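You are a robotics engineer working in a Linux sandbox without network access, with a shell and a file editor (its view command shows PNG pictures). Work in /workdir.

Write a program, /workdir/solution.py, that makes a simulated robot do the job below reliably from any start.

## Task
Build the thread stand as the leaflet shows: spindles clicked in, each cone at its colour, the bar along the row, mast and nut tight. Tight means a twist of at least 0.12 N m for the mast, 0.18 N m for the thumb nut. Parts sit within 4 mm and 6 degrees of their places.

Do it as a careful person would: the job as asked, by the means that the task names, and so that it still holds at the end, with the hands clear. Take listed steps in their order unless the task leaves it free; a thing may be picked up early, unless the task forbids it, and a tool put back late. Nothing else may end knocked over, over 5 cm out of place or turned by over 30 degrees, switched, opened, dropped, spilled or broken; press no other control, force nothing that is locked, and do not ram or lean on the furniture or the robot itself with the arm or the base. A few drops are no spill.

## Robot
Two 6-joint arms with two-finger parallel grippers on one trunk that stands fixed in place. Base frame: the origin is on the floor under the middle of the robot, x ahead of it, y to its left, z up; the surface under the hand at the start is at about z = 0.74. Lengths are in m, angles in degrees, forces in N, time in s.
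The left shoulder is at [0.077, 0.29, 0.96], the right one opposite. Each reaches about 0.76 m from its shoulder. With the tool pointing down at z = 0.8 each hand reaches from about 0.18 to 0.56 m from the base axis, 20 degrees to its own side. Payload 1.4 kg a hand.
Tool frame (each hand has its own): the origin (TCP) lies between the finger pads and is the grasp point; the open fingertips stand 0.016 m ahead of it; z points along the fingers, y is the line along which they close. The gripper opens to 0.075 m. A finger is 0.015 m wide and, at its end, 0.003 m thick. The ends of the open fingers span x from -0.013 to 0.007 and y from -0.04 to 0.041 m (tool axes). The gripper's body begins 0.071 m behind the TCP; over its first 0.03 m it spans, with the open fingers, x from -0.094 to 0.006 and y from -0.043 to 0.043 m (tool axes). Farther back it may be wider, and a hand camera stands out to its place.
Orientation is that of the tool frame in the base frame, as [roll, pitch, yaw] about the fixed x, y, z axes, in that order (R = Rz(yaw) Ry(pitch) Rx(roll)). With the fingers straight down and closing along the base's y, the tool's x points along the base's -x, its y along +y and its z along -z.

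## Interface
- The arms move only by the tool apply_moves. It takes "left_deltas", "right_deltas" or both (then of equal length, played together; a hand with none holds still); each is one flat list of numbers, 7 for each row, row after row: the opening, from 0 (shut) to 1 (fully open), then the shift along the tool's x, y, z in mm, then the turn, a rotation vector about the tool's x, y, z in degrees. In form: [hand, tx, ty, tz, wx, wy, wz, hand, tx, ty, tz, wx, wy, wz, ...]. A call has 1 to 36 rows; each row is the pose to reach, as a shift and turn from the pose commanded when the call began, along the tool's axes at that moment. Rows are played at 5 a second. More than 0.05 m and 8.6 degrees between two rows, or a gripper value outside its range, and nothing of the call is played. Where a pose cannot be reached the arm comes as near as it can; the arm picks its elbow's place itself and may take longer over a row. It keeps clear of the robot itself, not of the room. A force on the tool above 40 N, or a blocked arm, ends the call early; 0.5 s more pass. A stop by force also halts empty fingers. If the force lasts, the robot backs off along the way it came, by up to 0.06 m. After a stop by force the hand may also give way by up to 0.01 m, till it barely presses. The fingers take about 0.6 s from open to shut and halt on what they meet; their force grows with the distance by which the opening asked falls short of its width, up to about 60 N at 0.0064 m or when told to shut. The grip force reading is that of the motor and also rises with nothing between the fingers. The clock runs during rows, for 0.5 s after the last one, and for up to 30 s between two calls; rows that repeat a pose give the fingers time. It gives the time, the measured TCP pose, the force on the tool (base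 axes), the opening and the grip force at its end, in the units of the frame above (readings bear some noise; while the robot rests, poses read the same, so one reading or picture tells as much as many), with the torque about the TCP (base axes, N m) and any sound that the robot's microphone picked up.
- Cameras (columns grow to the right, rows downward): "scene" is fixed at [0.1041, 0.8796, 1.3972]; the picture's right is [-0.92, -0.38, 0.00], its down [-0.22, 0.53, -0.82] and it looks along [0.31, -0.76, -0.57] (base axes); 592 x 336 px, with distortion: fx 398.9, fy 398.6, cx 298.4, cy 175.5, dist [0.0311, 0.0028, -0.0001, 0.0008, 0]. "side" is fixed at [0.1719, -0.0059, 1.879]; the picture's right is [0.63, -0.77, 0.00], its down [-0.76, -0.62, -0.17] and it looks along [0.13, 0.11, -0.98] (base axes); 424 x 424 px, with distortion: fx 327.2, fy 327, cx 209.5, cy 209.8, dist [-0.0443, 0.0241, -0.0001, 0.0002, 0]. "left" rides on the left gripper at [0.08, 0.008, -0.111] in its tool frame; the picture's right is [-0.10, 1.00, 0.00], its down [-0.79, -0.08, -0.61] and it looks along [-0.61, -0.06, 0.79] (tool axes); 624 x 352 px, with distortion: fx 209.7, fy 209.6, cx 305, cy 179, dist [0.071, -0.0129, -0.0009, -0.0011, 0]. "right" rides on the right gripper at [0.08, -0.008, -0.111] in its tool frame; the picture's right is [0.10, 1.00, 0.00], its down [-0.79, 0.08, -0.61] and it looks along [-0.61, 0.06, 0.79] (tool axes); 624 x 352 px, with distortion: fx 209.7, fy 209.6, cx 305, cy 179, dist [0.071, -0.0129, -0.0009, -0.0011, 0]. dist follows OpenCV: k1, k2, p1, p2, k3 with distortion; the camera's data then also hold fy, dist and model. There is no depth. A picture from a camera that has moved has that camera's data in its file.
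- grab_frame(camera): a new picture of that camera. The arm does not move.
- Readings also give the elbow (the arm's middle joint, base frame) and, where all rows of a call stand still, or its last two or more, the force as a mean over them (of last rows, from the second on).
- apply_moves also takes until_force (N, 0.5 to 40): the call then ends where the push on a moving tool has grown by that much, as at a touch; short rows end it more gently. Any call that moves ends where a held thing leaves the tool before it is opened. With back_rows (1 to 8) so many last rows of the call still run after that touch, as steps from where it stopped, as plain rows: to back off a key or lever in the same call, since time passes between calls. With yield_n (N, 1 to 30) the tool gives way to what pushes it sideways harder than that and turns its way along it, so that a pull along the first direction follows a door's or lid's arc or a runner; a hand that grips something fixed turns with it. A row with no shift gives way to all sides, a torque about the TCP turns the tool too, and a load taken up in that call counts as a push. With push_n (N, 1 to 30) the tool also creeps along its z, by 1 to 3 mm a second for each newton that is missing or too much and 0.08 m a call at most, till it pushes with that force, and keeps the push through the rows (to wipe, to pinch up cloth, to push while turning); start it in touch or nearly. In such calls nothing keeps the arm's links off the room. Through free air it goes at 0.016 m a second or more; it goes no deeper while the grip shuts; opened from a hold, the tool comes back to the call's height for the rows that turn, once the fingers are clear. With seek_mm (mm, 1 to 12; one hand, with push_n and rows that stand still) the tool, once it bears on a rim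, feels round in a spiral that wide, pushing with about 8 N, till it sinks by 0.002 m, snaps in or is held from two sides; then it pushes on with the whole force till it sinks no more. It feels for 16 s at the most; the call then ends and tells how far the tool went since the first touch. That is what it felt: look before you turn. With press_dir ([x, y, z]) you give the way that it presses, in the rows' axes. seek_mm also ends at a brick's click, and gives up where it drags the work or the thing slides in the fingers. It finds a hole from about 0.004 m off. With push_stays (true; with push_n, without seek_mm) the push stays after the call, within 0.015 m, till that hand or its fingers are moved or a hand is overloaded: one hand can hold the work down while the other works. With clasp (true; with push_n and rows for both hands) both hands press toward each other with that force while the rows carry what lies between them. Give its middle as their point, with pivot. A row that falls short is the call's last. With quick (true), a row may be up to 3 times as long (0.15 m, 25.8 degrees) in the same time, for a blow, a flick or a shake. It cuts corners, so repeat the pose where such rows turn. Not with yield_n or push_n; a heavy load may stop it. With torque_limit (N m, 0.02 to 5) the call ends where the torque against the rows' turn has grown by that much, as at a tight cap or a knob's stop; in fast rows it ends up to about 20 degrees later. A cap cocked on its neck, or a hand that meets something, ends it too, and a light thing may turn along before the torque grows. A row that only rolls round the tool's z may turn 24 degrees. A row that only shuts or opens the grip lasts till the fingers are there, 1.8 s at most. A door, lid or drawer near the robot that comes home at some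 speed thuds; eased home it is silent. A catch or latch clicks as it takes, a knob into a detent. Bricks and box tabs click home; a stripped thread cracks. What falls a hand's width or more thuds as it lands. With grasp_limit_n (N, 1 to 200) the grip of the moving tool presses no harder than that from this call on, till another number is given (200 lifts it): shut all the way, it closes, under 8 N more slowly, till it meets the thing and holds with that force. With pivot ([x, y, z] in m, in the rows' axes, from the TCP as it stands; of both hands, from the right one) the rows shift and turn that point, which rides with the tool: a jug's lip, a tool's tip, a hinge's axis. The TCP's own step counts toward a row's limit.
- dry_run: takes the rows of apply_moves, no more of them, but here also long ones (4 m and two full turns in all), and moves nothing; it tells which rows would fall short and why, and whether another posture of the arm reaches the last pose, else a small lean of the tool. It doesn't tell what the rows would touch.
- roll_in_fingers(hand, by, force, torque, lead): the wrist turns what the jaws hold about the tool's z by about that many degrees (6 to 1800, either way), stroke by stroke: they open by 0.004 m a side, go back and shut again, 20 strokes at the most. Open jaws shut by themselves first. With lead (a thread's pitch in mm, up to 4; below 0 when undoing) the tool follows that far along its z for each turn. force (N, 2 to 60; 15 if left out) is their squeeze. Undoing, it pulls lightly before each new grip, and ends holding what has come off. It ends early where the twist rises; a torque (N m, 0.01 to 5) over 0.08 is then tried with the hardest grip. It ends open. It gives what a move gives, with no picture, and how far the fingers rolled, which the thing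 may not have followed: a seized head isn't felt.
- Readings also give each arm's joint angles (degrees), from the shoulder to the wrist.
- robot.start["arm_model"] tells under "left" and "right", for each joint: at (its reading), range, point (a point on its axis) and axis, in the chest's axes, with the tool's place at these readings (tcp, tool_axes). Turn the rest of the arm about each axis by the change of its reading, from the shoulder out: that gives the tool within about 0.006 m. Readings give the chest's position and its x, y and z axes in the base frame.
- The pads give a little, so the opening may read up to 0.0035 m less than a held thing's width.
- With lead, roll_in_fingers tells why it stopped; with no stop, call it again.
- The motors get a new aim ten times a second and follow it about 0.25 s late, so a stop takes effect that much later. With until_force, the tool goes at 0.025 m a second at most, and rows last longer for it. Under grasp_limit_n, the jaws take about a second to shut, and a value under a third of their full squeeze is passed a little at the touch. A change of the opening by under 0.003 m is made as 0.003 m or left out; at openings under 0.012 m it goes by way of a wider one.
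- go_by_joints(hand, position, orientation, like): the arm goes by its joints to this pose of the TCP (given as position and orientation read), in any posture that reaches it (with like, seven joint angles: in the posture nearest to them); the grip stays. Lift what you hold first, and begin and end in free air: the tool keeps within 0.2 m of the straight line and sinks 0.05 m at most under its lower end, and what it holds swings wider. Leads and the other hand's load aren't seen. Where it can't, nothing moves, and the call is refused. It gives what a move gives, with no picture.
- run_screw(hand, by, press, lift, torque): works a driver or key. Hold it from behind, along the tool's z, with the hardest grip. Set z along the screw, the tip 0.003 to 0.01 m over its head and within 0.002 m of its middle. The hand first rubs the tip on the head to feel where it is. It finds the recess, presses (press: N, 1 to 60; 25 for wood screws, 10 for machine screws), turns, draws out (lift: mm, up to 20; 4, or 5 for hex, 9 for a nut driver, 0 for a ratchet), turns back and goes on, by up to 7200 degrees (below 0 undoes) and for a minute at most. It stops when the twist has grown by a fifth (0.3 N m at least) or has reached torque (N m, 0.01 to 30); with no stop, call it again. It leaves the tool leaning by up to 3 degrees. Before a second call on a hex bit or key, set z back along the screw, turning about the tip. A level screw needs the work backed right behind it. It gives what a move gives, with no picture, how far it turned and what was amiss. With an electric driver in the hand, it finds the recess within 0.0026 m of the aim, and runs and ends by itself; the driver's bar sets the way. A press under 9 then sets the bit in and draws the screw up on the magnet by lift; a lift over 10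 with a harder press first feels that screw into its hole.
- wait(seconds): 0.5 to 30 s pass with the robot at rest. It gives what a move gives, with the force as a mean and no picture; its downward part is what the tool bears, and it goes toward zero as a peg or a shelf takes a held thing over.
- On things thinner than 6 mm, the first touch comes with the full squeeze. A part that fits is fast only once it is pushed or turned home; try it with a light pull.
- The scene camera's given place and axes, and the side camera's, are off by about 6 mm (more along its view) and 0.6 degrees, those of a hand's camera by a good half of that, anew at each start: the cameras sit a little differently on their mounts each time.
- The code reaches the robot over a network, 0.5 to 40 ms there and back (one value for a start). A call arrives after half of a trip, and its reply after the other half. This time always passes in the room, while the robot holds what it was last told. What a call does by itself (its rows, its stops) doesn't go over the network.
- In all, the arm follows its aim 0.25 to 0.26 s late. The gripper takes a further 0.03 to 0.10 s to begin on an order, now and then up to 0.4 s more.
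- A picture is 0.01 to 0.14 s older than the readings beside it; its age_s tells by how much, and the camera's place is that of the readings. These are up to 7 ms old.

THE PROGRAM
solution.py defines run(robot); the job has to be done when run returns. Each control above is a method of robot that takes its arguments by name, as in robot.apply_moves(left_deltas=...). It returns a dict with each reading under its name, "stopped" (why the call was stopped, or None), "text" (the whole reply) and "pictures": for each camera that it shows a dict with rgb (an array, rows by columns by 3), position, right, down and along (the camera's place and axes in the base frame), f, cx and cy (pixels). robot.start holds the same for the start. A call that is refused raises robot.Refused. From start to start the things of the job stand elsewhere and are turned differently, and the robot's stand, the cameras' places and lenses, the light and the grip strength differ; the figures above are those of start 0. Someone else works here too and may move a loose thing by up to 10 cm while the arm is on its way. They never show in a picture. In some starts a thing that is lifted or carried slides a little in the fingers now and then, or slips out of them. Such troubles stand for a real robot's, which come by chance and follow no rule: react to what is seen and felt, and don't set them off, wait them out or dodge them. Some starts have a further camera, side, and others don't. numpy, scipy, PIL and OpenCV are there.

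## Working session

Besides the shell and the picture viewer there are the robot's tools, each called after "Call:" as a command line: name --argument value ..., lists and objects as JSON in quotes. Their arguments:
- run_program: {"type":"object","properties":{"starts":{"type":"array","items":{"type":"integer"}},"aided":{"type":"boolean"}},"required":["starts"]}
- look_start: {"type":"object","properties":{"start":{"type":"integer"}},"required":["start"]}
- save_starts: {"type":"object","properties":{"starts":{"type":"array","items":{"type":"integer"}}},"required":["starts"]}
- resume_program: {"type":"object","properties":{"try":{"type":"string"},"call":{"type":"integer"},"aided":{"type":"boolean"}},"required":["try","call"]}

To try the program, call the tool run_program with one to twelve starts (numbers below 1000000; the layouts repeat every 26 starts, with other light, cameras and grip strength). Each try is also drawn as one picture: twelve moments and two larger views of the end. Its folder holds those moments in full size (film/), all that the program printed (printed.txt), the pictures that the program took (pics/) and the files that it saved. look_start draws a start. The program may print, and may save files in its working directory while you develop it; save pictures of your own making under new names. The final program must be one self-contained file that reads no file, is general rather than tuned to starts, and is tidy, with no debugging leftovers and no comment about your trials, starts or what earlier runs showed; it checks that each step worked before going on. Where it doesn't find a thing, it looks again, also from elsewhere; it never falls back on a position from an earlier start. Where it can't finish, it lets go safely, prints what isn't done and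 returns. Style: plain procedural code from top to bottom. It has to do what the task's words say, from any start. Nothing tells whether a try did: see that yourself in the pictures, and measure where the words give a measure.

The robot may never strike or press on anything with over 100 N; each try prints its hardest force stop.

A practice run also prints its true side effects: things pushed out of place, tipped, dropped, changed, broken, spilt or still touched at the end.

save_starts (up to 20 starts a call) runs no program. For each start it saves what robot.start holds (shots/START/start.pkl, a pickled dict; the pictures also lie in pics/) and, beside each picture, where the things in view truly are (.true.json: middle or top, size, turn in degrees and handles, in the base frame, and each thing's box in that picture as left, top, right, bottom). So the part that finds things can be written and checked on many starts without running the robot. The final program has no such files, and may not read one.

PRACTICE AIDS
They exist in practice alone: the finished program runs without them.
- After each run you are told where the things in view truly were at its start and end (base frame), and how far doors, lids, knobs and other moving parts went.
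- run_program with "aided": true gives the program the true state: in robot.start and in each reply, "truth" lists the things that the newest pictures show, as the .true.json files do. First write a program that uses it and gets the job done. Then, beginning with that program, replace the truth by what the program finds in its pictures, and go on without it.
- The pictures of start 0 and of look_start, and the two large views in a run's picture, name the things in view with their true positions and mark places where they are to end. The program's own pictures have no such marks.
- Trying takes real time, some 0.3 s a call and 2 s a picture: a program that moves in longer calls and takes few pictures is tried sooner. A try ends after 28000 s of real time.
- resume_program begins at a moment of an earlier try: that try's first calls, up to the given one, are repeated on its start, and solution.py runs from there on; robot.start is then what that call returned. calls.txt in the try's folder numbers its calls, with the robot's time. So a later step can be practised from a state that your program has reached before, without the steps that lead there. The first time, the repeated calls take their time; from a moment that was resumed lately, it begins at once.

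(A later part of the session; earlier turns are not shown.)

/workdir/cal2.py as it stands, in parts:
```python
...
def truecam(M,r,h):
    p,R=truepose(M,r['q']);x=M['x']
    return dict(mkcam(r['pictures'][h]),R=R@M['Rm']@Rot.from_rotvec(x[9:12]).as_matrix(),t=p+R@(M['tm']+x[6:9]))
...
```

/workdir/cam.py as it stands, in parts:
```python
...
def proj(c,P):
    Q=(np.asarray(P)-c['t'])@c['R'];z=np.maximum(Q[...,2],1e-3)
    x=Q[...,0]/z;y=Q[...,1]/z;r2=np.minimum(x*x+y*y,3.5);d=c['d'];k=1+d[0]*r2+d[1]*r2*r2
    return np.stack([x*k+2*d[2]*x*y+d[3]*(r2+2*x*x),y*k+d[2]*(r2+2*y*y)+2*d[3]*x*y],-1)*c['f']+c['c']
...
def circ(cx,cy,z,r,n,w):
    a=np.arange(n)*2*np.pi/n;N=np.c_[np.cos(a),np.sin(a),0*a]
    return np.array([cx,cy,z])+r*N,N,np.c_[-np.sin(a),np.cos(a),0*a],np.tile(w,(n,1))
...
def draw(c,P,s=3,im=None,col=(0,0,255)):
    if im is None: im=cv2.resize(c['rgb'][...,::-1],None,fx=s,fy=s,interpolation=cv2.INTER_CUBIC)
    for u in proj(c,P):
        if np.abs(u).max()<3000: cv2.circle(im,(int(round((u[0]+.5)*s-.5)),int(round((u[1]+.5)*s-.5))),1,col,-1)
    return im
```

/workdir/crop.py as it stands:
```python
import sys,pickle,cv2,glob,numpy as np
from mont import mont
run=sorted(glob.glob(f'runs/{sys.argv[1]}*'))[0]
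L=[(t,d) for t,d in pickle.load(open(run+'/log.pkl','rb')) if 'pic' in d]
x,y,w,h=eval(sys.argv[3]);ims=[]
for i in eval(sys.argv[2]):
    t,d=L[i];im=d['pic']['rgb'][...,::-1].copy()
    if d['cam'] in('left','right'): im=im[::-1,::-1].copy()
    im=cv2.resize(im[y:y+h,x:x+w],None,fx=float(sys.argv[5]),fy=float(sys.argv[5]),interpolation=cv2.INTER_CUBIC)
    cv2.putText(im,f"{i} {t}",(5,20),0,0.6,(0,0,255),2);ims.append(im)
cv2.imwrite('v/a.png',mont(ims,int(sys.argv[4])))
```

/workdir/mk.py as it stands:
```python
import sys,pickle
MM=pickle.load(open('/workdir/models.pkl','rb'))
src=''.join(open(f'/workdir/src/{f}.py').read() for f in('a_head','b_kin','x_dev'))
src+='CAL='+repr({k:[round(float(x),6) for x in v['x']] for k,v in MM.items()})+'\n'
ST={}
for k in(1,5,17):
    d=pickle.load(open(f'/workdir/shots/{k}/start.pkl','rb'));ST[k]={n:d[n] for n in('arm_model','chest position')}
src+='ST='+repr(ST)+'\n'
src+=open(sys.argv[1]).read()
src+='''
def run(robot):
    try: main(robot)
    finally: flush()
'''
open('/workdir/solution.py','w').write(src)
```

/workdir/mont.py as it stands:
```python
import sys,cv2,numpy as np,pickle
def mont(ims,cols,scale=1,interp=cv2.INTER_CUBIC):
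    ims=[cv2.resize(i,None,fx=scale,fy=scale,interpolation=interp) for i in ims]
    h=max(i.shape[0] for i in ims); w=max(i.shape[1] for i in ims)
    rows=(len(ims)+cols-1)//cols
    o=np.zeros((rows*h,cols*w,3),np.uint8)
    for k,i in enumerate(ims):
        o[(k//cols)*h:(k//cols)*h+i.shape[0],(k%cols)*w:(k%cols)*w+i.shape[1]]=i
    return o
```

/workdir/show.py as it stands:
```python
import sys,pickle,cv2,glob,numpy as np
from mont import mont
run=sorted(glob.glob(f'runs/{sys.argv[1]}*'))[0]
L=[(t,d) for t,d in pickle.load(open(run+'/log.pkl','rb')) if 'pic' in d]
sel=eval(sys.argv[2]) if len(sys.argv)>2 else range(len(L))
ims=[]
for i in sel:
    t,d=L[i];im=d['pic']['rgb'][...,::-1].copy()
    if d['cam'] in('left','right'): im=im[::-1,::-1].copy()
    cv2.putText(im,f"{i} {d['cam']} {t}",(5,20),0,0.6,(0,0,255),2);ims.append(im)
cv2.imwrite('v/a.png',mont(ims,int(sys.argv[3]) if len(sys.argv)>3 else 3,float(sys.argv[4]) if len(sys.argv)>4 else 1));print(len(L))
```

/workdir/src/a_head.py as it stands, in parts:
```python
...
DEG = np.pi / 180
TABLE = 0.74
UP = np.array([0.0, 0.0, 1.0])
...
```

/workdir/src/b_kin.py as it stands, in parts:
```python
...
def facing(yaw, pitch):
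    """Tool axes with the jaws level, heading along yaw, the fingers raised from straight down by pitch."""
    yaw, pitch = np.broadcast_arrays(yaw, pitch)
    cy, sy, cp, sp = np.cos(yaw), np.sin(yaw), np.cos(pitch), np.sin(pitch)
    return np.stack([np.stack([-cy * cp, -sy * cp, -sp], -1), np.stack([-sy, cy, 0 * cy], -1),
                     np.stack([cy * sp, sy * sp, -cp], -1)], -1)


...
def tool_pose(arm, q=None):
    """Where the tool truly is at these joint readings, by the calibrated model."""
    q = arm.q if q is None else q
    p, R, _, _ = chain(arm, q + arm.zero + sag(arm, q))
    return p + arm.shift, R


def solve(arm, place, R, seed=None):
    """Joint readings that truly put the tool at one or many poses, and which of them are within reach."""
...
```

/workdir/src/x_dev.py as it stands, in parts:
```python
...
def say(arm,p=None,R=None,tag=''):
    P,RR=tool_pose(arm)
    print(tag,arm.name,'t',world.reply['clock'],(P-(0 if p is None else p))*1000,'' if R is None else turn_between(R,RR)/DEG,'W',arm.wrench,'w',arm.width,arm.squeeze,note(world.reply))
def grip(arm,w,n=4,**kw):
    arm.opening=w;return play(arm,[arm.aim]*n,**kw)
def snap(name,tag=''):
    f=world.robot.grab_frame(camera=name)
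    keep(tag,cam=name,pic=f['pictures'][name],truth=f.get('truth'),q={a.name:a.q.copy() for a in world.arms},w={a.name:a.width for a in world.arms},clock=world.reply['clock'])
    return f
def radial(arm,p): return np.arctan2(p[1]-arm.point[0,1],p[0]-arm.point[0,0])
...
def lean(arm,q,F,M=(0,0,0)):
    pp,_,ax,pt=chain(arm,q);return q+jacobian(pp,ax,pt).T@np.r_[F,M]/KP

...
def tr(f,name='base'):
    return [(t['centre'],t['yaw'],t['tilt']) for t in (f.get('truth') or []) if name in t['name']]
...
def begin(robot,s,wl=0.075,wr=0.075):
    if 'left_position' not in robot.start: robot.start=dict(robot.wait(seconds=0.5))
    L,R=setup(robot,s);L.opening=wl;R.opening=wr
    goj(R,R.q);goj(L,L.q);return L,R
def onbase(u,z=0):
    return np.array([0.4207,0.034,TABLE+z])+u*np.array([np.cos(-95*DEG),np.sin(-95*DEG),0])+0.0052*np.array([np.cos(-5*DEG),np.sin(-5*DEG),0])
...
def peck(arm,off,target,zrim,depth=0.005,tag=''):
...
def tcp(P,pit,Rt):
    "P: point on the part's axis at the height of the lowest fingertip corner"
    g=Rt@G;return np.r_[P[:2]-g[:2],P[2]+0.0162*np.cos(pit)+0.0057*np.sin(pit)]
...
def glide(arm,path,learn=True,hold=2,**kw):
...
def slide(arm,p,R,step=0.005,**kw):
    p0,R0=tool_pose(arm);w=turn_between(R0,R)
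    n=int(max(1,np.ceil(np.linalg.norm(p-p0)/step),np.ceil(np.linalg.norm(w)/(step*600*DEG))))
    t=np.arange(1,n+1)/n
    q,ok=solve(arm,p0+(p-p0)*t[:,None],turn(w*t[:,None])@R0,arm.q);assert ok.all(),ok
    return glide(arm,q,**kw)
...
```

Call:
resume_program --try "026_start1" --call 403 --aided true

```text
start 1: the program crashed; ended at 1131 s after 47 calls; force stops 0; side effects: none; picture: runs/029_start1/film.png
truly, at the start (base frame, m): thread stand base middle [0.42, 0.034, 0.755], turned -95.0 degrees; cone dish middle [0.612, -0.39, 0.747], turned -3.0 degrees; cone adapter middle [0.49, 0.332, 0.761], turned 42.0 degrees; yellow thread cone middle [0.413, 0.294, 0.796], turned -100.0 degrees; cone dish middle [0.452, -0.289, 0.747], turned 85.0 degrees; cone adapter middle [0.559, 0.234, 0.761], turned 79.0 degrees; orange thread cone middle [0.3, 0.273, 0.796], turned -170.0 degrees; cone dish middle [0.292, -0.207, 0.747], turned -73.0 degrees; cone adapter middle [0.571, 0.159, 0.761], turned -15.0 degrees; teal thread cone middle [0.453, 0.437, 0.796], turned -162.0 degrees; cone dish middle [0.296, -0.322, 0.747], turned -163.0 degrees; cone adapter middle [0.537, -0.014, 0.761], turned -90.0 degrees; purple thread cone middle [0.317, 0.444, 0.796], turned -152.0 degrees; thread guide bar middle [0.294, 0.025, 0.758], turned -78.0 degrees; spindle middle [0.545, -0.088, 0.799], turned -88.0 degrees; spindle middle [0.547, -0.133, 0.799], turned -88.0 degrees
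truly, at the end (base frame, m): thread stand base middle [0.421, 0.034, 0.755], turned -95.0 degrees; cone dish middle [0.612, -0.39, 0.747], turned -3.0 degrees; cone adapter middle [0.49, 0.332, 0.761], turned 42.0 degrees; yellow thread cone middle [0.413, 0.294, 0.796], turned -100.0 degrees; cone dish middle [0.413, -0.106, 0.781], turned 104.0 degrees; cone adapter middle [0.559, 0.234, 0.761], turned 79.0 degrees; orange thread cone middle [0.3, 0.273, 0.796], turned -170.0 degrees; cone dish middle [0.292, -0.207, 0.747], turned -73.0 degrees; cone adapter middle [0.571, 0.159, 0.761], turned -15.0 degrees; teal thread cone middle [0.453, 0.437, 0.796], turned -162.0 degrees; cone dish middle [0.296, -0.322, 0.747], turned -163.0 degrees; purple thread cone middle [0.413, -0.106, 0.834], turned 124.0 degrees; thread guide bar middle [0.425, 0.033, 0.974], turned -95.0 degrees; spindle middle [0.545, -0.088, 0.799], turned -89.0 degrees; spindle middle [0.546, -0.133, 0.799], turned -89.0 degrees; spindle middle [0.547, -0.178, 0.799], turned -89.0 degrees
[([0.425, 0.031, 0.992], -95.0, 0)] [0.43 0.03 0.74]
bar peck 0 [ 0.23  1.73 -0.95] [-0.4 -1.1  5. ] stops so far: 1, the hardest at 42 N
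bar peck 1 [ 0.74  0.77 -0.89] [-0.5 -0.5  4.3] stops so far: 1, the hardest at 42 N
bar peck 2 [ 0.46  1.12 -0.88] [-0.8 -0.7  5.1] stops so far: 1, the hardest at 42 N
bar peck 3 [ -2.04   1.71 -12.55] [-1.9 -0.7 -2.3] stops so far: 1, the hardest at 42 N
0.236 right t 1125.5 [-1.48  0.22 -2.59] [-0.15  0.65 -0.  ] W [-0.1   0.1  -0.6   0.01 -0.01 -0.03] w 0.0175 59.3 stops so far: 1, the hardest at 42 N
[([0.425, 0.033, 0.977], -95.0, 1)]
0.231 right t 1127.1 [-1.84  0.63  1.96] [0.16 0.16 0.2 ] W [-1.    0.1   1.1  -0.03  0.    0.01] w 0.0175 58.4 stops so far: 1, the hardest at 42 N
[([0.425, 0.033, 0.977], -95.0, 0)]
0.226 right t 1128.9 [-1.49 -0.14  6.58] [ 0.55 -0.28  0.07] W [ 0.1   0.9   3.5  -0.04  0.04 -0.01] w 0.0175 58.9 stops so far: 1, the hardest at 42 N
[([0.425, 0.033, 0.977], -95.0, 1)]
Traceback (most recent call last):
  File "solution.py", line 338, in run
    try: main(robot)
         ~~~~^^^^^^^
  File "solution.py", line 331, in main
    play(R,[R.q+BIAS]);R.opening=0.04;play(R,[R.q+BIAS]*4);slide(R,M+0.29*UP-Rp@off,Rp);print(tr(snap('right','bar off'),'bar'),tr(snap('left','bar off'),'bar'),tr(snap('left','bar off'),'purple'))
                                                           ~~~~~^^^^^^^^^^^^^^^^^^^^^^^
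  File "solution.py", line 314, in slide
    q,ok=solve(arm,p0+(p-p0)*t[:,None],turn(w*t[:,None])@R0,arm.q);assert ok.all(),ok
                                                                          ~~~~~~^^
AssertionError: [ True  True  True  True  True  True  True  True  True  True  True False]
```

```bash
cd /workdir && python show.py 029 "[0,1,2,-8,-7,-5,-4,-3,-1]" 3 1; sed -n 1,200p cal2.py | head -70
```

```text
9
from basefit import *
from kin import *
def gtorque(A,q):
    p,R,J,P=A.fk(q)
    pts=[(P[1]+P[2])/2,(P[2]+P[3])/2,P[4],P[5],p+R@[-0.04,0,-0.1]];m=[1.2,1.0,0.4,0.4,0.7];upto=[2,3,4,5,6]
    t=np.zeros(6)
    for x,mm,u in zip(pts,m,upto):
        for j in range(u): t[j]+=J[3:,j]@np.cross(x-P[j],[0,0,-9.81*mm])
    return t
K=np.radians([0,0.11,0.11,0.55,0.8,0])
def truepose(M,q): 
    p,R,_,_=M['A'].fk(q+M['x'][:6]+K*gtorque(M['A'],q));return p+M['x'][13:],R
def truecam(M,r,h):
    p,R=truepose(M,r['q']);x=M['x']
    return dict(mkcam(r['pictures'][h]),R=R@M['Rm']@Rot.from_rotvec(x[9:12]).as_matrix(),t=p+R@(M['tm']+x[6:9]))
if __name__=='__main__':
  O=pickle.load(open('cal.pkl','rb'));MM={}
  for s in(1,5,17):
    st=pickle.load(open(f'runs/009_start{s}/log.pkl','rb'))[0][1]
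    for h in('left','right'):
        A=Arm(st['arm_model'][h],np.array(st['chest position']))
        Os=[o for o in O if o['s']==s and o['h']==h and o['good']>125]
        b=Os[0]['b'];Rb=Rot.from_euler('z',b['yaw'],degrees=True).as_matrix();ob=np.array(b['centre'][:2]+[0.74])
        for o in Os:
            o['Rt']=Rb@o['c']['R'];o['tt']=Rb@o['c']['t']+ob;o['R0']=Rb@o['c0']['R'];o['t0']=Rb@o['c0']['t']+ob;o['tau']=gtorque(A,o['qj'])
            p,R,_,_=A.fk(o['qj']);o['Rm']=R.T@o['R0'];o['tm']=R.T@(o['t0']-p)
        Rm=Rot.from_matrix([o['Rm'] for o in Os]).mean().as_matrix();tm=np.mean([o['tm'] for o in Os],0)
        def F(x):
            out=[]
            for o in Os:
                p,R,_,_=A.fk(o['qj']+x[:6]+K*o['tau'])
                Rc=R@Rm@Rot.from_rotvec(x[9:12]).as_matrix();tc=p+x[13:16]+R@(tm+x[6:9])
                dR=Rot.from_matrix(Rc@o['Rt'].T)
                out.append(np.r_[(dR.apply(ob-o['tt'])+tc-ob)*1000,(dR.as_rotvec()-[0,0,x[12]])*57.3*4])
            return np.r_[np.concatenate(out),x[:6]*20,x[6:9]*200,x[9:12]*100,x[12]*200,x[13:]*50]
        r=least_squares(F,np.zeros(16),x_scale=0.01,loss='soft_l1');x=r.x
        print(s,h,np.round(r.fun[:-16].reshape(-1,6).std(0)/[1,1,1,4,4,4],2),np.round(np.degrees(x[:6]),2),np.round(x[6:9]*1000,1),np.round(np.degrees(x[9:13]),2),np.round(x[13:]*1000,1))
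        MM[s,h]=dict(A=A,x=x,Rm=Rm,tm=tm)
  pickle.dump(MM,open('models.pkl','wb'))
```

View /workdir/v/a.png

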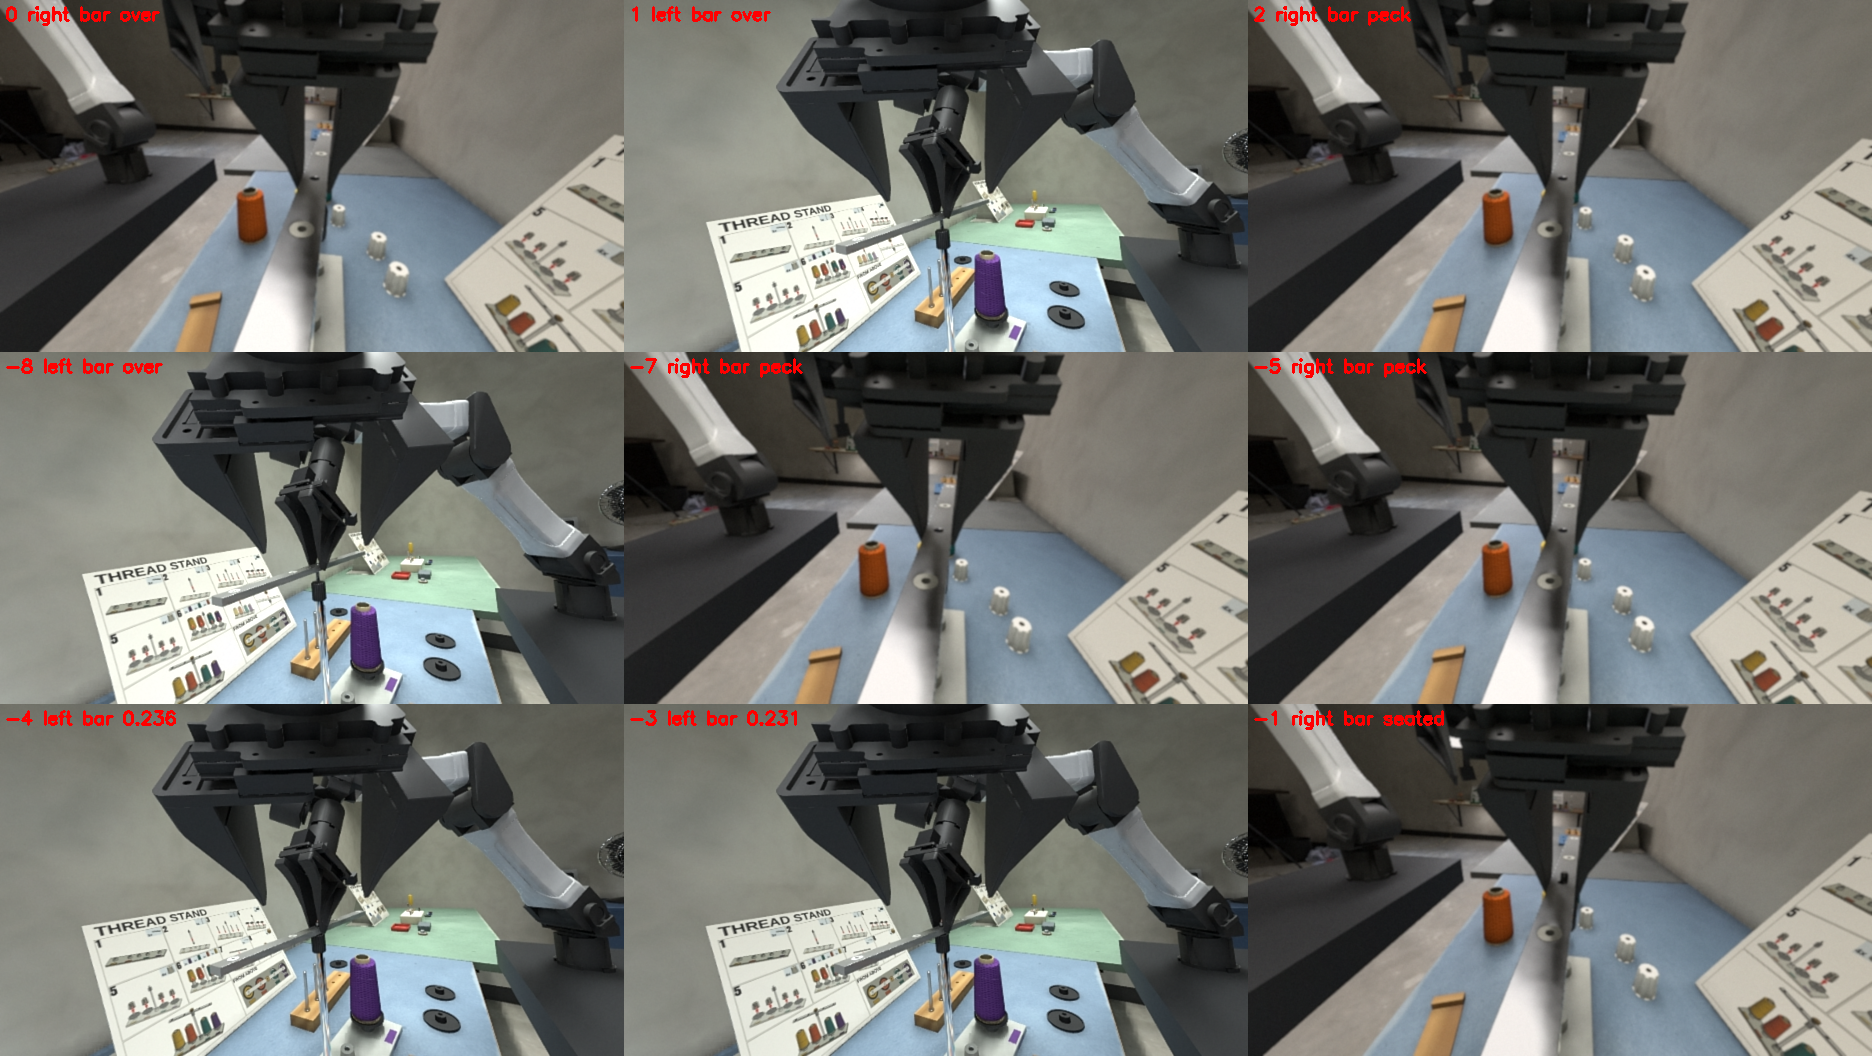

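```bash
cd /workdir && cat > e12.py <<'E'
def main(robot):
    L,R=begin(robot,1,wl=0.07,wr=0.04)
    M=onbase(0)
    p,Rt=tool_pose(R);slide(R,p+0.035*UP,Rt);print(tr(snap('right','bar off'),'bar'),tr(snap('left','bar off'),'purple'))
    slide(R,np.array([0.4,-0.05,1.03]),facing(60*DEG,40*DEG),step=0.03)
    slide(R,np.array([0.4,-0.25,1.0]),facing(20*DEG,40*DEG),step=0.03)
    P=np.array([0.68,-0.39,TABLE]);pit=40*DEG
    Rt=facing(radial(R,P),pit);slide(R,tcp(P+0.05*UP,pit,Rt)+[-0.06,0,0.07],Rt,step=0.03);slide(R,tcp(P+0.04*UP,pit,Rt),Rt,step=0.02)
    f=snap('right','nut');print(tool_pose(R),[(t['name'],t['centre']) for t in f['truth']])
E
python mk.py e12.py; tail -2 runs/029_start1/calls.txt
```

```text
449 1129.7 s apply_moves
450 1131.1 s apply_moves
```

Call:
resume_program --try "029_start1" --call 450 --aided true

```text
start 1: the program ran to its end; ended at 1147 s after 10 calls; force stops 0; side effects: none; picture: runs/030_start1/film.png
truly, at the start (base frame, m): thread stand base middle [0.42, 0.034, 0.755], turned -95.0 degrees; cone dish middle [0.612, -0.39, 0.747], turned -3.0 degrees; cone adapter middle [0.49, 0.332, 0.761], turned 42.0 degrees; yellow thread cone middle [0.413, 0.294, 0.796], turned -100.0 degrees; cone dish middle [0.452, -0.289, 0.747], turned 85.0 degrees; cone adapter middle [0.559, 0.234, 0.761], turned 79.0 degrees; orange thread cone middle [0.3, 0.273, 0.796], turned -170.0 degrees; cone dish middle [0.292, -0.207, 0.747], turned -73.0 degrees; cone adapter middle [0.571, 0.159, 0.761], turned -15.0 degrees; teal thread cone middle [0.453, 0.437, 0.796], turned -162.0 degrees; cone dish middle [0.296, -0.322, 0.747], turned -163.0 degrees; cone adapter middle [0.537, -0.014, 0.761], turned -90.0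 degrees; purple thread cone middle [0.317, 0.444, 0.796], turned -152.0 degrees; thread guide bar middle [0.294, 0.025, 0.758], turned -78.0 degrees; spindle middle [0.545, -0.088, 0.799], turned -88.0 degrees; spindle middle [0.547, -0.133, 0.799], turned -88.0 degrees
truly, at the end (base frame, m): thread stand base middle [0.421, 0.034, 0.755], turned -95.0 degrees; cone dish middle [0.612, -0.39, 0.747], turned -3.0 degrees; cone adapter middle [0.49, 0.332, 0.761], turned 42.0 degrees; yellow thread cone middle [0.413, 0.294, 0.796], turned -100.0 degrees; cone dish middle [0.413, -0.106, 0.781], turned 104.0 degrees; cone adapter middle [0.559, 0.234, 0.761], turned 79.0 degrees; orange thread cone middle [0.3, 0.273, 0.796], turned -170.0 degrees; cone dish middle [0.292, -0.207, 0.747], turned -73.0 degrees; cone adapter middle [0.571, 0.159, 0.761], turned -15.0 degrees; teal thread cone middle [0.453, 0.437, 0.796], turned -162.0 degrees; cone dish middle [0.296, -0.322, 0.747], turned -163.0 degrees; purple thread cone middle [0.413, -0.106, 0.834], turned 124.0 degrees; thread guide bar middle [0.425, 0.033, 0.974], turned -95.0 degrees; spindle middle [0.545, -0.088, 0.799], turned -89.0 degrees; spindle middle [0.546, -0.133, 0.799], turned -89.0 degrees; spindle middle [0.547, -0.178, 0.799], turned -89.0 degrees
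[([0.425, 0.033, 0.974], -95.0, 0)] [([0.413, -0.106, 0.834], 124.0, 3)]
(array([ 0.67, -0.39,  0.8 ]), array([[-0.76,  0.15,  0.64],
       [ 0.11,  0.99, -0.09],
       [-0.64,  0.  , -0.76]])) [('thread stand base', [0.421, 0.034, 0.755]), ('cone dish', [0.612, -0.39, 0.747]), ('cone adapter', [0.49, 0.332, 0.761]), ('yellow thread cone', [0.413, 0.294, 0.796]), ('cone dish', [0.413, -0.106, 0.781]), ('cone adapter', [0.559, 0.234, 0.761]), ('orange thread cone', [0.3, 0.273, 0.796]), ('cone dish', [0.292, -0.207, 0.747]), ('cone adapter', [0.571, 0.159, 0.761]), ('teal thread cone', [0.453, 0.437, 0.796]), ('cone dish', [0.296, -0.322, 0.747]), ('purple thread cone', [0.413, -0.106, 0.834]), ('thread guide bar', [0.425, 0.033, 0.974]), ('spindle', [0.545, -0.088, 0.799]), ('spindle', [0.546, -0.133, 0.799]), ('spindle', [0.547, -0.178, 0.799])]
```

```bash
cd /workdir && python show.py 030 "[0,1,2]" 3 1; cat cam.py
```

```text
3
import numpy as np,cv2,pickle
from scipy.spatial.transform import Rotation as Rot
from scipy.optimize import least_squares
from scipy import ndimage
from mont import mont
def mkcam(p):
    R=np.array([p['right'],p['down'],p['along']]).T
    U,_,V=np.linalg.svd(R)
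    return dict(R=U@V,t=np.array(p['position'],float),f=np.array([p['f'],p.get('fy',p['f'])]),c=np.array([p['cx'],p['cy']]),d=np.array(p.get('dist',np.zeros(5))),rgb=p['rgb'])
def proj(c,P):
    Q=(np.asarray(P)-c['t'])@c['R'];z=np.maximum(Q[...,2],1e-3)
    x=Q[...,0]/z;y=Q[...,1]/z;r2=np.minimum(x*x+y*y,3.5);d=c['d'];k=1+d[0]*r2+d[1]*r2*r2
    return np.stack([x*k+2*d[2]*x*y+d[3]*(r2+2*x*x),y*k+d[2]*(r2+2*y*y)+2*d[3]*x*y],-1)*c['f']+c['c']
def rays(c,uv):
    a=(np.asarray(uv,float)-c['c'])/c['f'];x,y=a[...,0].copy(),a[...,1].copy();d=c['d']
    for _ in range(12):
        r2=x*x+y*y;k=1+d[0]*r2+d[1]*r2*r2
        x,y=(a[...,0]-2*d[2]*x*y-d[3]*(r2+2*x*x))/k,(a[...,1]-d[2]*(r2+2*y*y)-2*d[3]*x*y)/k
    return np.stack([x,y,np.ones_like(x)],-1)@c['R'].T
def onz(c,uv,z):
    d=rays(c,uv);return c['t']+d*((z-c['t'][2])/d[...,2])[...,None]
def moved(c,x):
    return dict(c,R=Rot.from_rotvec(x[3:6]).as_matrix()@c['R'],t=c['t']+x[:3])
def rectify(c,o,ex,ey,w,h,s):
    U,V=np.meshgrid(np.arange(-w/2,w/2,s),np.arange(-h/2,h/2,s))
    uv=proj(c,np.array(o)+U[...,None]*np.array(ex)+V[...,None]*np.array(ey)).astype('f4')
    return cv2.remap(c['rgb'][...,::-1].copy(),uv[...,0],uv[...,1],cv2.INTER_CUBIC)
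def edge_search(img,uv,nrm,w,reach):
    s=np.arange(-reach-1,reach+1.01,0.5)
    tan=nrm[:,::-1]*[1,-1]
    v=0
    for o in(-0.7,0,0.7):
        P=(uv[:,None]+nrm[:,None]*s[None,:,None]+o*tan[:,None]).astype('f4')
        v=v+cv2.remap(img,P[...,0],P[...,1],cv2.INTER_CUBIC,borderMode=cv2.BORDER_REPLICATE)/3
    v=np.einsum('nsc,nc->ns',v,w)
    g=v[:,:-4]+v[:,1:-3]-v[:,3:-1]-v[:,4:]
    g/=3
    s=s[2:-2]
    k=np.clip(np.argmax(g*(1-0.4*(s/reach)**2),1),1,len(s)-2);i=np.arange(len(k))
    a,b,c=g[i,k-1],g[i,k],g[i,k+1]
    den=a-2*b+c
    off=s[k]+0.5*np.clip(0.5*(a-c)/np.where(den<-1e-6,den,-1e-6),-1,1)
    return off,b
def seg(a,b,n,w):
    a,b=np.array(a,float),np.array(b,float);t=(np.arange(n)+0.5)/n
    P=a+(b-a)*t[:,None];d=(b-a)/np.linalg.norm(b-a)
    return P,np.tile([d[1],-d[0],0],(n,1)),np.tile(d,(n,1)),np.tile(w,(n,1))
def rect(cx,cy,hx,hy,z,nx,ny,w):
    C=[(cx-hx,cy-hy,z),(cx+hx,cy-hy,z),(cx+hx,cy+hy,z),(cx-hx,cy+hy,z)]
    return cat([seg(C[i],C[(i+1)%4],[nx,ny][i%2],w) for i in range(4)])
def circ(cx,cy,z,r,n,w):
    a=np.arange(n)*2*np.pi/n;N=np.c_[np.cos(a),np.sin(a),0*a]
    return np.array([cx,cy,z])+r*N,N,np.c_[-np.sin(a),np.cos(a),0*a],np.tile(w,(n,1))
def cat(L): return tuple(np.concatenate(x) for x in zip(*L))
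def normals(c,P,N,T):
    uv=proj(c,P);t=proj(c,P+1e-4*T)-uv;t/=np.linalg.norm(t,axis=1)[:,None]+1e-12
    n=t[:,::-1]*[1,-1];n*=np.sign(((proj(c,P+1e-4*N)-uv)*n).sum(1))[:,None]
    return uv,n
def draw(c,P,s=3,im=None,col=(0,0,255)):
    if im is None: im=cv2.resize(c['rgb'][...,::-1],None,fx=s,fy=s,interpolation=cv2.INTER_CUBIC)
    for u in proj(c,P):
        if np.abs(u).max()<3000: cv2.circle(im,(int(round((u[0]+.5)*s-.5)),int(round((u[1]+.5)*s-.5))),1,col,-1)
    return im
```

View /workdir/v/a.png

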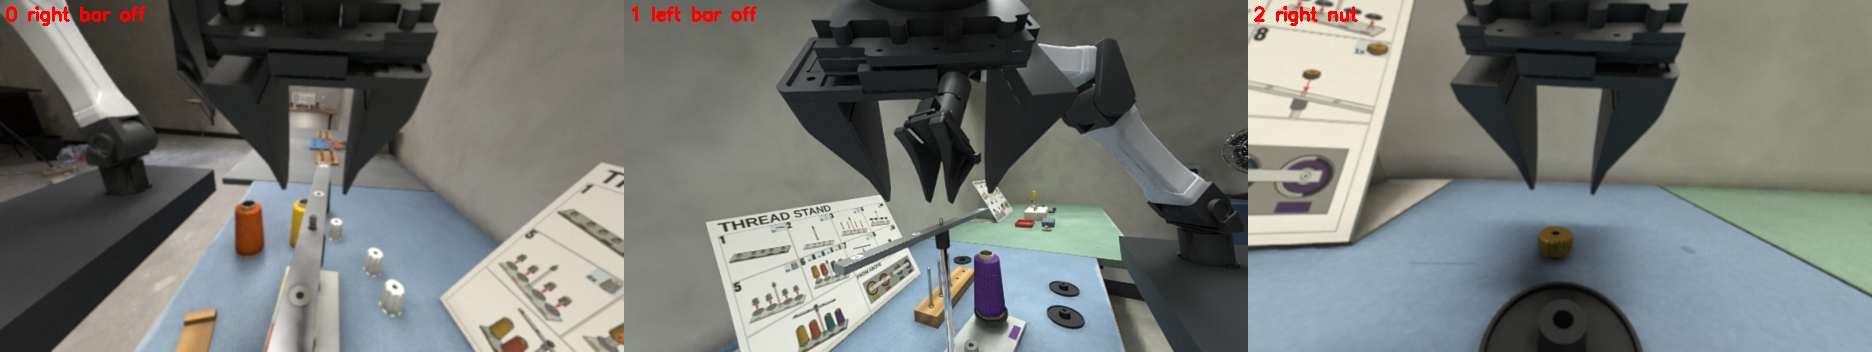

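```bash
cd /workdir && export OMP_NUM_THREADS=1 && python - <<'E'
from cal2 import *
MM=pickle.load(open('models.pkl','rb'))
t,d=pickle.load(open('runs/030_start1/log.pkl','rb'))[-1]
c=truecam(MM[1,'right'],dict(q=d['q']['right'],pictures={'right':d['pic']}),'right')
P=onz(c,[315,117.],0.754);print(P)
im=draw(c,np.vstack([circ(*P[:2],0.754,0.0125,24,[0])[0],circ(*P[:2],0.744,0.0125,24,[0])[0],circ(*P[:2],0.754,0.003,8,[0])[0]]),8)
cv2.imwrite('v/a.png',im[80*8:140*8,280*8:350*8][::-1,::-1])
E
```

```text
[ 0.672523   -0.38572371  0.754     ]
```

View /workdir/v/a.png

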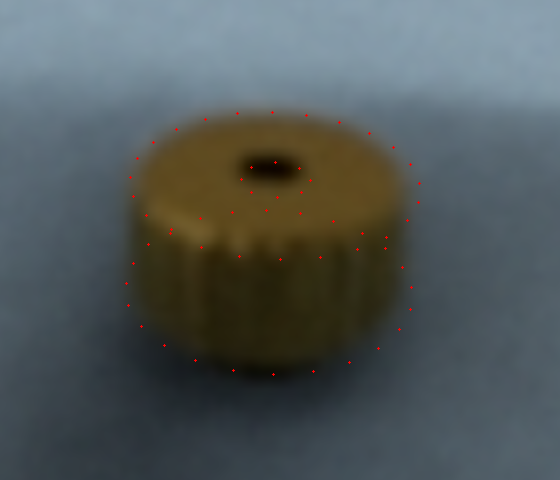

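```bash
cd /workdir && cat > e12.py <<'E'
def sweep(arm,c,y0,y1,pit,F=0,step=6,**kw):
    n=int(np.ceil(abs(y1-y0)/(step*DEG)));t=np.arange(1,n+1)/n
    R=facing(y0+(y1-y0)*t,pit)
    q,ok=solve(arm,c-R@G,R);assert ok.all(),ok
    q=np.array([lean(arm,x,-F*UP) for x in q])
    return glide(arm,q,**kw)
def main(robot):
    L,R=begin(robot,1,wl=0.07,wr=0.04)
    M=np.array([0.4253,0.0333,TABLE])
    P=np.array([0.6742,-0.3855,TABLE]);pit=40*DEG
    Rt=facing(radial(R,P),pit);p=tcp(P+0.005*UP,pit,Rt)
    slide(R,p+0.01*UP,Rt);slide(R,p,Rt);slide(R,p,Rt);say(R,p,Rt);snap('right','nut at')
    grip(R,0,8);say(R,p,Rt,'shut');snap('right','nut shut')
    p,Rt=tool_pose(R);off=Rt.T@(P-p)
    slide(R,p+0.08*UP,Rt,step=0.01);snap('right','nut up')
    slide(R,np.array([0.42,-0.25,1.03]),facing(20*DEG,pit),step=0.03)
    y0=radial(R,M)+50*DEG;y1=y0-100*DEG
    Rp=facing(y0,pit)
    slide(R,M+0.265*UP-Rp@off,Rp,step=0.02);snap('right','nut over')
    for k in range(2): slide(R,M+0.251*UP-Rp@off,Rp)
    snap('right','nut over');snap('left','nut over')
    if not peck(R,off,M,TABLE+0.248,0.0035,'nut'):pass
    snap('right','nut on');snap('left','nut on')
    p,Rt=tool_pose(R);c=p+Rt@G;print(c,M)
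E
python mk.py e12.py
```

```text
(no output)
```

Call:
resume_program --try "030_start1" --call 460 --aided true

```text
start 1: the program ran to its end; ended at 1174 s after 21 calls; force stops 0; side effects: none; picture: runs/031_start1/film.png
truly, at the start (base frame, m): thread stand base middle [0.42, 0.034, 0.755], turned -95.0 degrees; cone dish middle [0.612, -0.39, 0.747], turned -3.0 degrees; cone adapter middle [0.49, 0.332, 0.761], turned 42.0 degrees; yellow thread cone middle [0.413, 0.294, 0.796], turned -100.0 degrees; cone dish middle [0.452, -0.289, 0.747], turned 85.0 degrees; cone adapter middle [0.559, 0.234, 0.761], turned 79.0 degrees; orange thread cone middle [0.3, 0.273, 0.796], turned -170.0 degrees; cone dish middle [0.292, -0.207, 0.747], turned -73.0 degrees; cone adapter middle [0.571, 0.159, 0.761], turned -15.0 degrees; teal thread cone middle [0.453, 0.437, 0.796], turned -162.0 degrees; cone dish middle [0.296, -0.322, 0.747], turned -163.0 degrees; cone adapter middle [0.537, -0.014, 0.761], turned -90.0 degrees; purple thread cone middle [0.317, 0.444, 0.796], turned -152.0 degrees; thread guide bar middle [0.294, 0.025, 0.758], turned -78.0 degrees; spindle middle [0.545, -0.088, 0.799], turned -88.0 degrees; spindle middle [0.547, -0.133, 0.799], turned -88.0 degrees
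truly, at the end (base frame, m): thread stand base middle [0.421, 0.034, 0.755], turned -95.0 degrees; cone dish middle [0.612, -0.39, 0.747], turned -3.0 degrees; cone adapter middle [0.49, 0.332, 0.761], turned 42.0 degrees; yellow thread cone middle [0.413, 0.294, 0.796], turned -100.0 degrees; cone dish middle [0.413, -0.106, 0.781], turned 104.0 degrees; cone adapter middle [0.559, 0.234, 0.761], turned 79.0 degrees; orange thread cone middle [0.3, 0.273, 0.796], turned -170.0 degrees; cone dish middle [0.292, -0.207, 0.747], turned -73.0 degrees; cone adapter middle [0.571, 0.159, 0.761], turned -15.0 degrees; teal thread cone middle [0.453, 0.437, 0.796], turned -162.0 degrees; cone dish middle [0.296, -0.322, 0.747], turned -163.0 degrees; purple thread cone middle [0.413, -0.106, 0.834], turned 124.0 degrees; thread guide bar middle [0.425, 0.033, 0.974], turned -95.0 degrees; spindle middle [0.545, -0.088, 0.799], turned -89.0 degrees; spindle middle [0.546, -0.133, 0.799], turned -89.0 degrees; spindle middle [0.547, -0.178, 0.799], turned -89.0 degrees
 right t 1154.6 [ 1.39 -0.19  4.92] [-0.01 -0.52 -0.09] W [-0.4   0.3   1.5   0.    0.02 -0.01] w 0.0395 0.0 stops so far: 1, the hardest at 42 N
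shut right t 1157.0 [2.2  0.18 5.68] [-0.15 -0.64 -0.09] W [-2.7  -0.5   0.6   0.02 -0.01  0.  ] w 0.0 45.4 stops so far: 1, the hardest at 42 N
nut peck 0 [ 0.49  0.16 -5.67] [-2.2 -0.9  0.1] stops so far: 1, the hardest at 42 N
[0.43 0.04 1.  ] [0.43 0.03 0.74]
```

```bash
cd /workdir && python crop.py 031 "[0,1,2,3,4,5,6,-2,-1]" "(230,130,160,160)" 5 2.3
```

```text
(no output)
```

View /workdir/v/a.png

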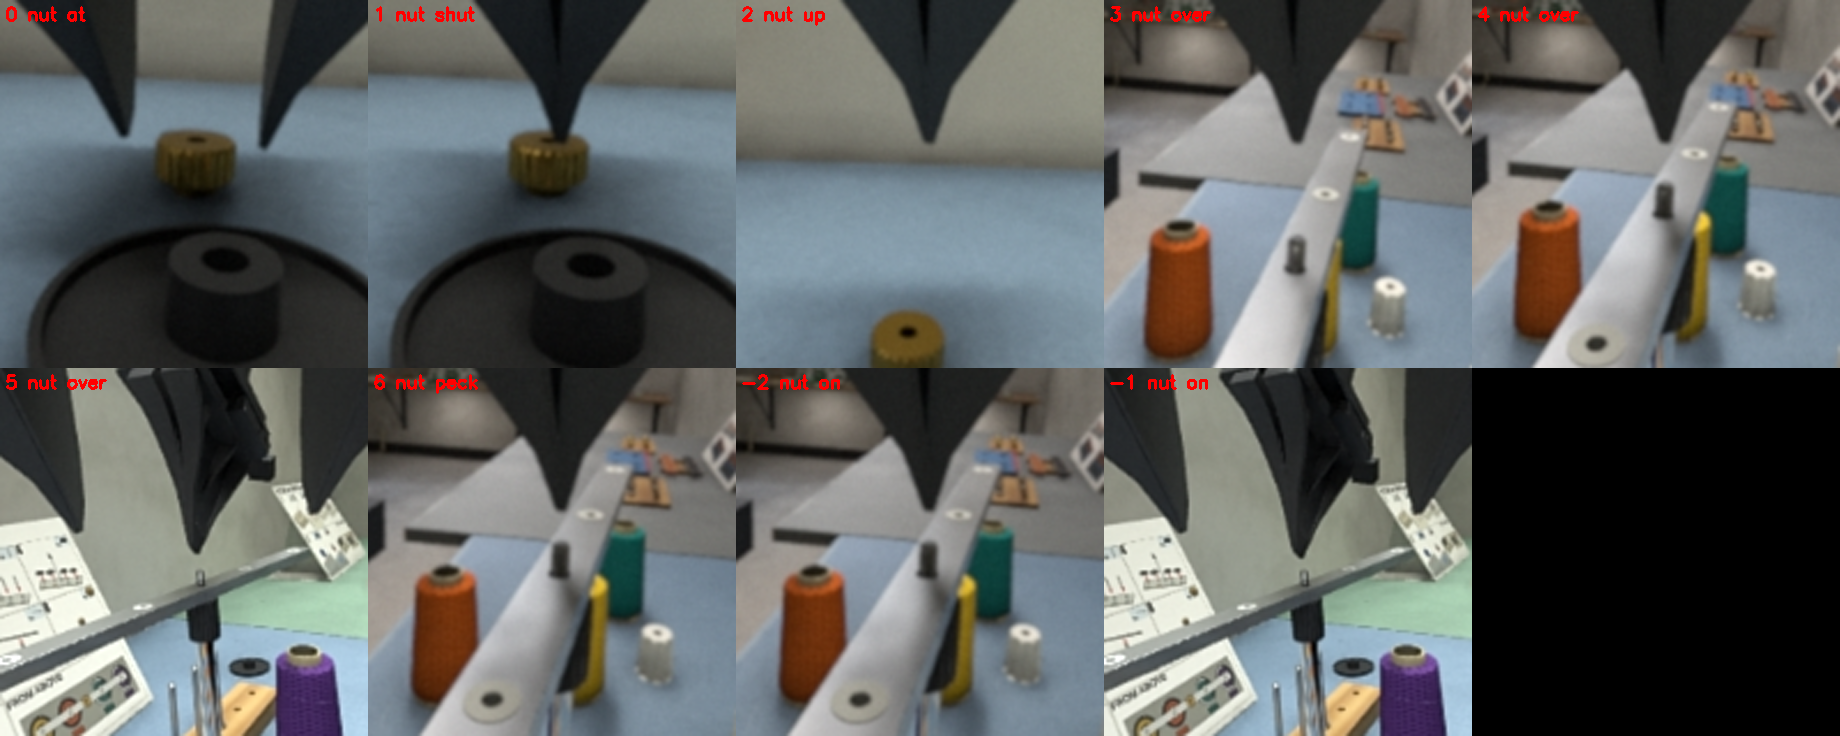

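```bash
cd /workdir && export OMP_NUM_THREADS=1 && python - <<'E'
from cal2 import *
MM=pickle.load(open('models.pkl','rb'))
L=[d for t,d in pickle.load(open('runs/031_start1/log.pkl','rb')) if 'pic' in d]
D=[pickle.load(open('runs/030_start1/log.pkl','rb'))[-1][1],L[0],L[2]]
C=[truecam(MM[1,'right'],dict(q=d['q']['right'],pictures={'right':d['pic']}),'right') for d in D]
U=[(316,118.5),(623-230-196/2.3,351-130-139/2.3),(623-230-(907-736)/2.3,351-130-331/2.3)]
r=least_squares(lambda P:np.concatenate([proj(c,P)-u for c,u in zip(C,U)]),[0.67,-0.38,0.75]);print(r.x,r.fun)
E
cat >> src/x_dev.py <<'E'
def servo(arm,p,R,tol=0.001,step=0.005):
    for k in range(7):
        slide(arm,p,R,step=step)
        if np.linalg.norm(tool_pose(arm)[0]-p)<tol:break
E
```

```text
[ 0.68835465 -0.38509478  0.74753427] [ 0.83064433  1.17768516  2.51393254 -0.46618784 -3.58918728 -0.75106401]
```

```bash
cd /workdir && sed -i 's/P=np.array(\[0.6742,-0.3855,TABLE\])/P=np.array([0.6875,-0.385,0.7335])/; s/slide(R,p+0.01\*UP,Rt);slide(R,p,Rt);slide(R,p,Rt);/slide(R,p+0.01*UP,Rt);servo(R,p,Rt);/; s/for k in range(2): slide(R,M+0.251\*UP-Rp@off,Rp)/servo(R,M+0.251*UP-Rp@off,Rp)/' e12.py && python mk.py e12.py
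```

```text
(no output)
```

Call:
resume_program --try "030_start1" --call 460 --aided true

```text
start 1: the program ran to its end; ended at 1191 s after 32 calls; force stops 0; side effects: ts nut is still touched; picture: runs/032_start1/film.png
truly, at the start (base frame, m): thread stand base middle [0.42, 0.034, 0.755], turned -95.0 degrees; cone dish middle [0.612, -0.39, 0.747], turned -3.0 degrees; cone adapter middle [0.49, 0.332, 0.761], turned 42.0 degrees; yellow thread cone middle [0.413, 0.294, 0.796], turned -100.0 degrees; cone dish middle [0.452, -0.289, 0.747], turned 85.0 degrees; cone adapter middle [0.559, 0.234, 0.761], turned 79.0 degrees; orange thread cone middle [0.3, 0.273, 0.796], turned -170.0 degrees; cone dish middle [0.292, -0.207, 0.747], turned -73.0 degrees; cone adapter middle [0.571, 0.159, 0.761], turned -15.0 degrees; teal thread cone middle [0.453, 0.437, 0.796], turned -162.0 degrees; cone dish middle [0.296, -0.322, 0.747], turned -163.0 degrees; cone adapter middle [0.537, -0.014, 0.761], turned -90.0 degrees; purple thread cone middle [0.317, 0.444, 0.796], turned -152.0 degrees; thread guide bar middle [0.294, 0.025, 0.758], turned -78.0 degrees; spindle middle [0.545, -0.088, 0.799], turned -88.0 degrees; spindle middle [0.547, -0.133, 0.799], turned -88.0 degrees
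truly, at the end (base frame, m): thread stand base middle [0.421, 0.034, 0.755], turned -95.0 degrees; cone dish middle [0.612, -0.39, 0.747], turned -3.0 degrees; cone adapter middle [0.49, 0.332, 0.761], turned 42.0 degrees; yellow thread cone middle [0.413, 0.294, 0.796], turned -100.0 degrees; cone dish middle [0.413, -0.106, 0.781], turned 104.0 degrees; cone adapter middle [0.559, 0.234, 0.761], turned 79.0 degrees; orange thread cone middle [0.3, 0.273, 0.796], turned -170.0 degrees; cone dish middle [0.292, -0.207, 0.747], turned -73.0 degrees; cone adapter middle [0.571, 0.159, 0.761], turned -15.0 degrees; teal thread cone middle [0.453, 0.437, 0.796], turned -162.0 degrees; cone dish middle [0.296, -0.322, 0.747], turned -163.0 degrees; purple thread cone middle [0.413, -0.106, 0.834], turned 124.0 degrees; thread guide bar middle [0.426, 0.033, 0.974], turned -95.0 degrees; spindle middle [0.545, -0.088, 0.799], turned -89.0 degrees; spindle middle [0.546, -0.133, 0.799], turned -89.0 degrees; spindle middle [0.547, -0.178, 0.799], turned -89.0 degrees
 right t 1162.3 [-0.03 -0.61  0.15] [-0.13 -0.19  0.07] W [-1.8   0.6   0.   -0.01 -0.01  0.  ] w 0.0395 0.1 stops so far: 1, the hardest at 42 N
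shut right t 1164.7 [ 0.17 -0.8   0.24] [-0.14 -0.22  0.06] W [ 0.1  -0.8   0.3   0.01 -0.01  0.02] w 0.0238 58.9 stops so far: 1, the hardest at 42 N
nut peck 0 [-0.2  -0.04 -2.35] [-1.6 -1.   0.3] stops so far: 1, the hardest at 42 N
[0.43 0.03 1.  ] [0.43 0.03 0.74]
```

```bash
cd /workdir && python crop.py 032 "[0,1,2,3,4,5,6,-2,-1]" "(230,130,160,160)" 5 2.3
```

```text
(no output)
```

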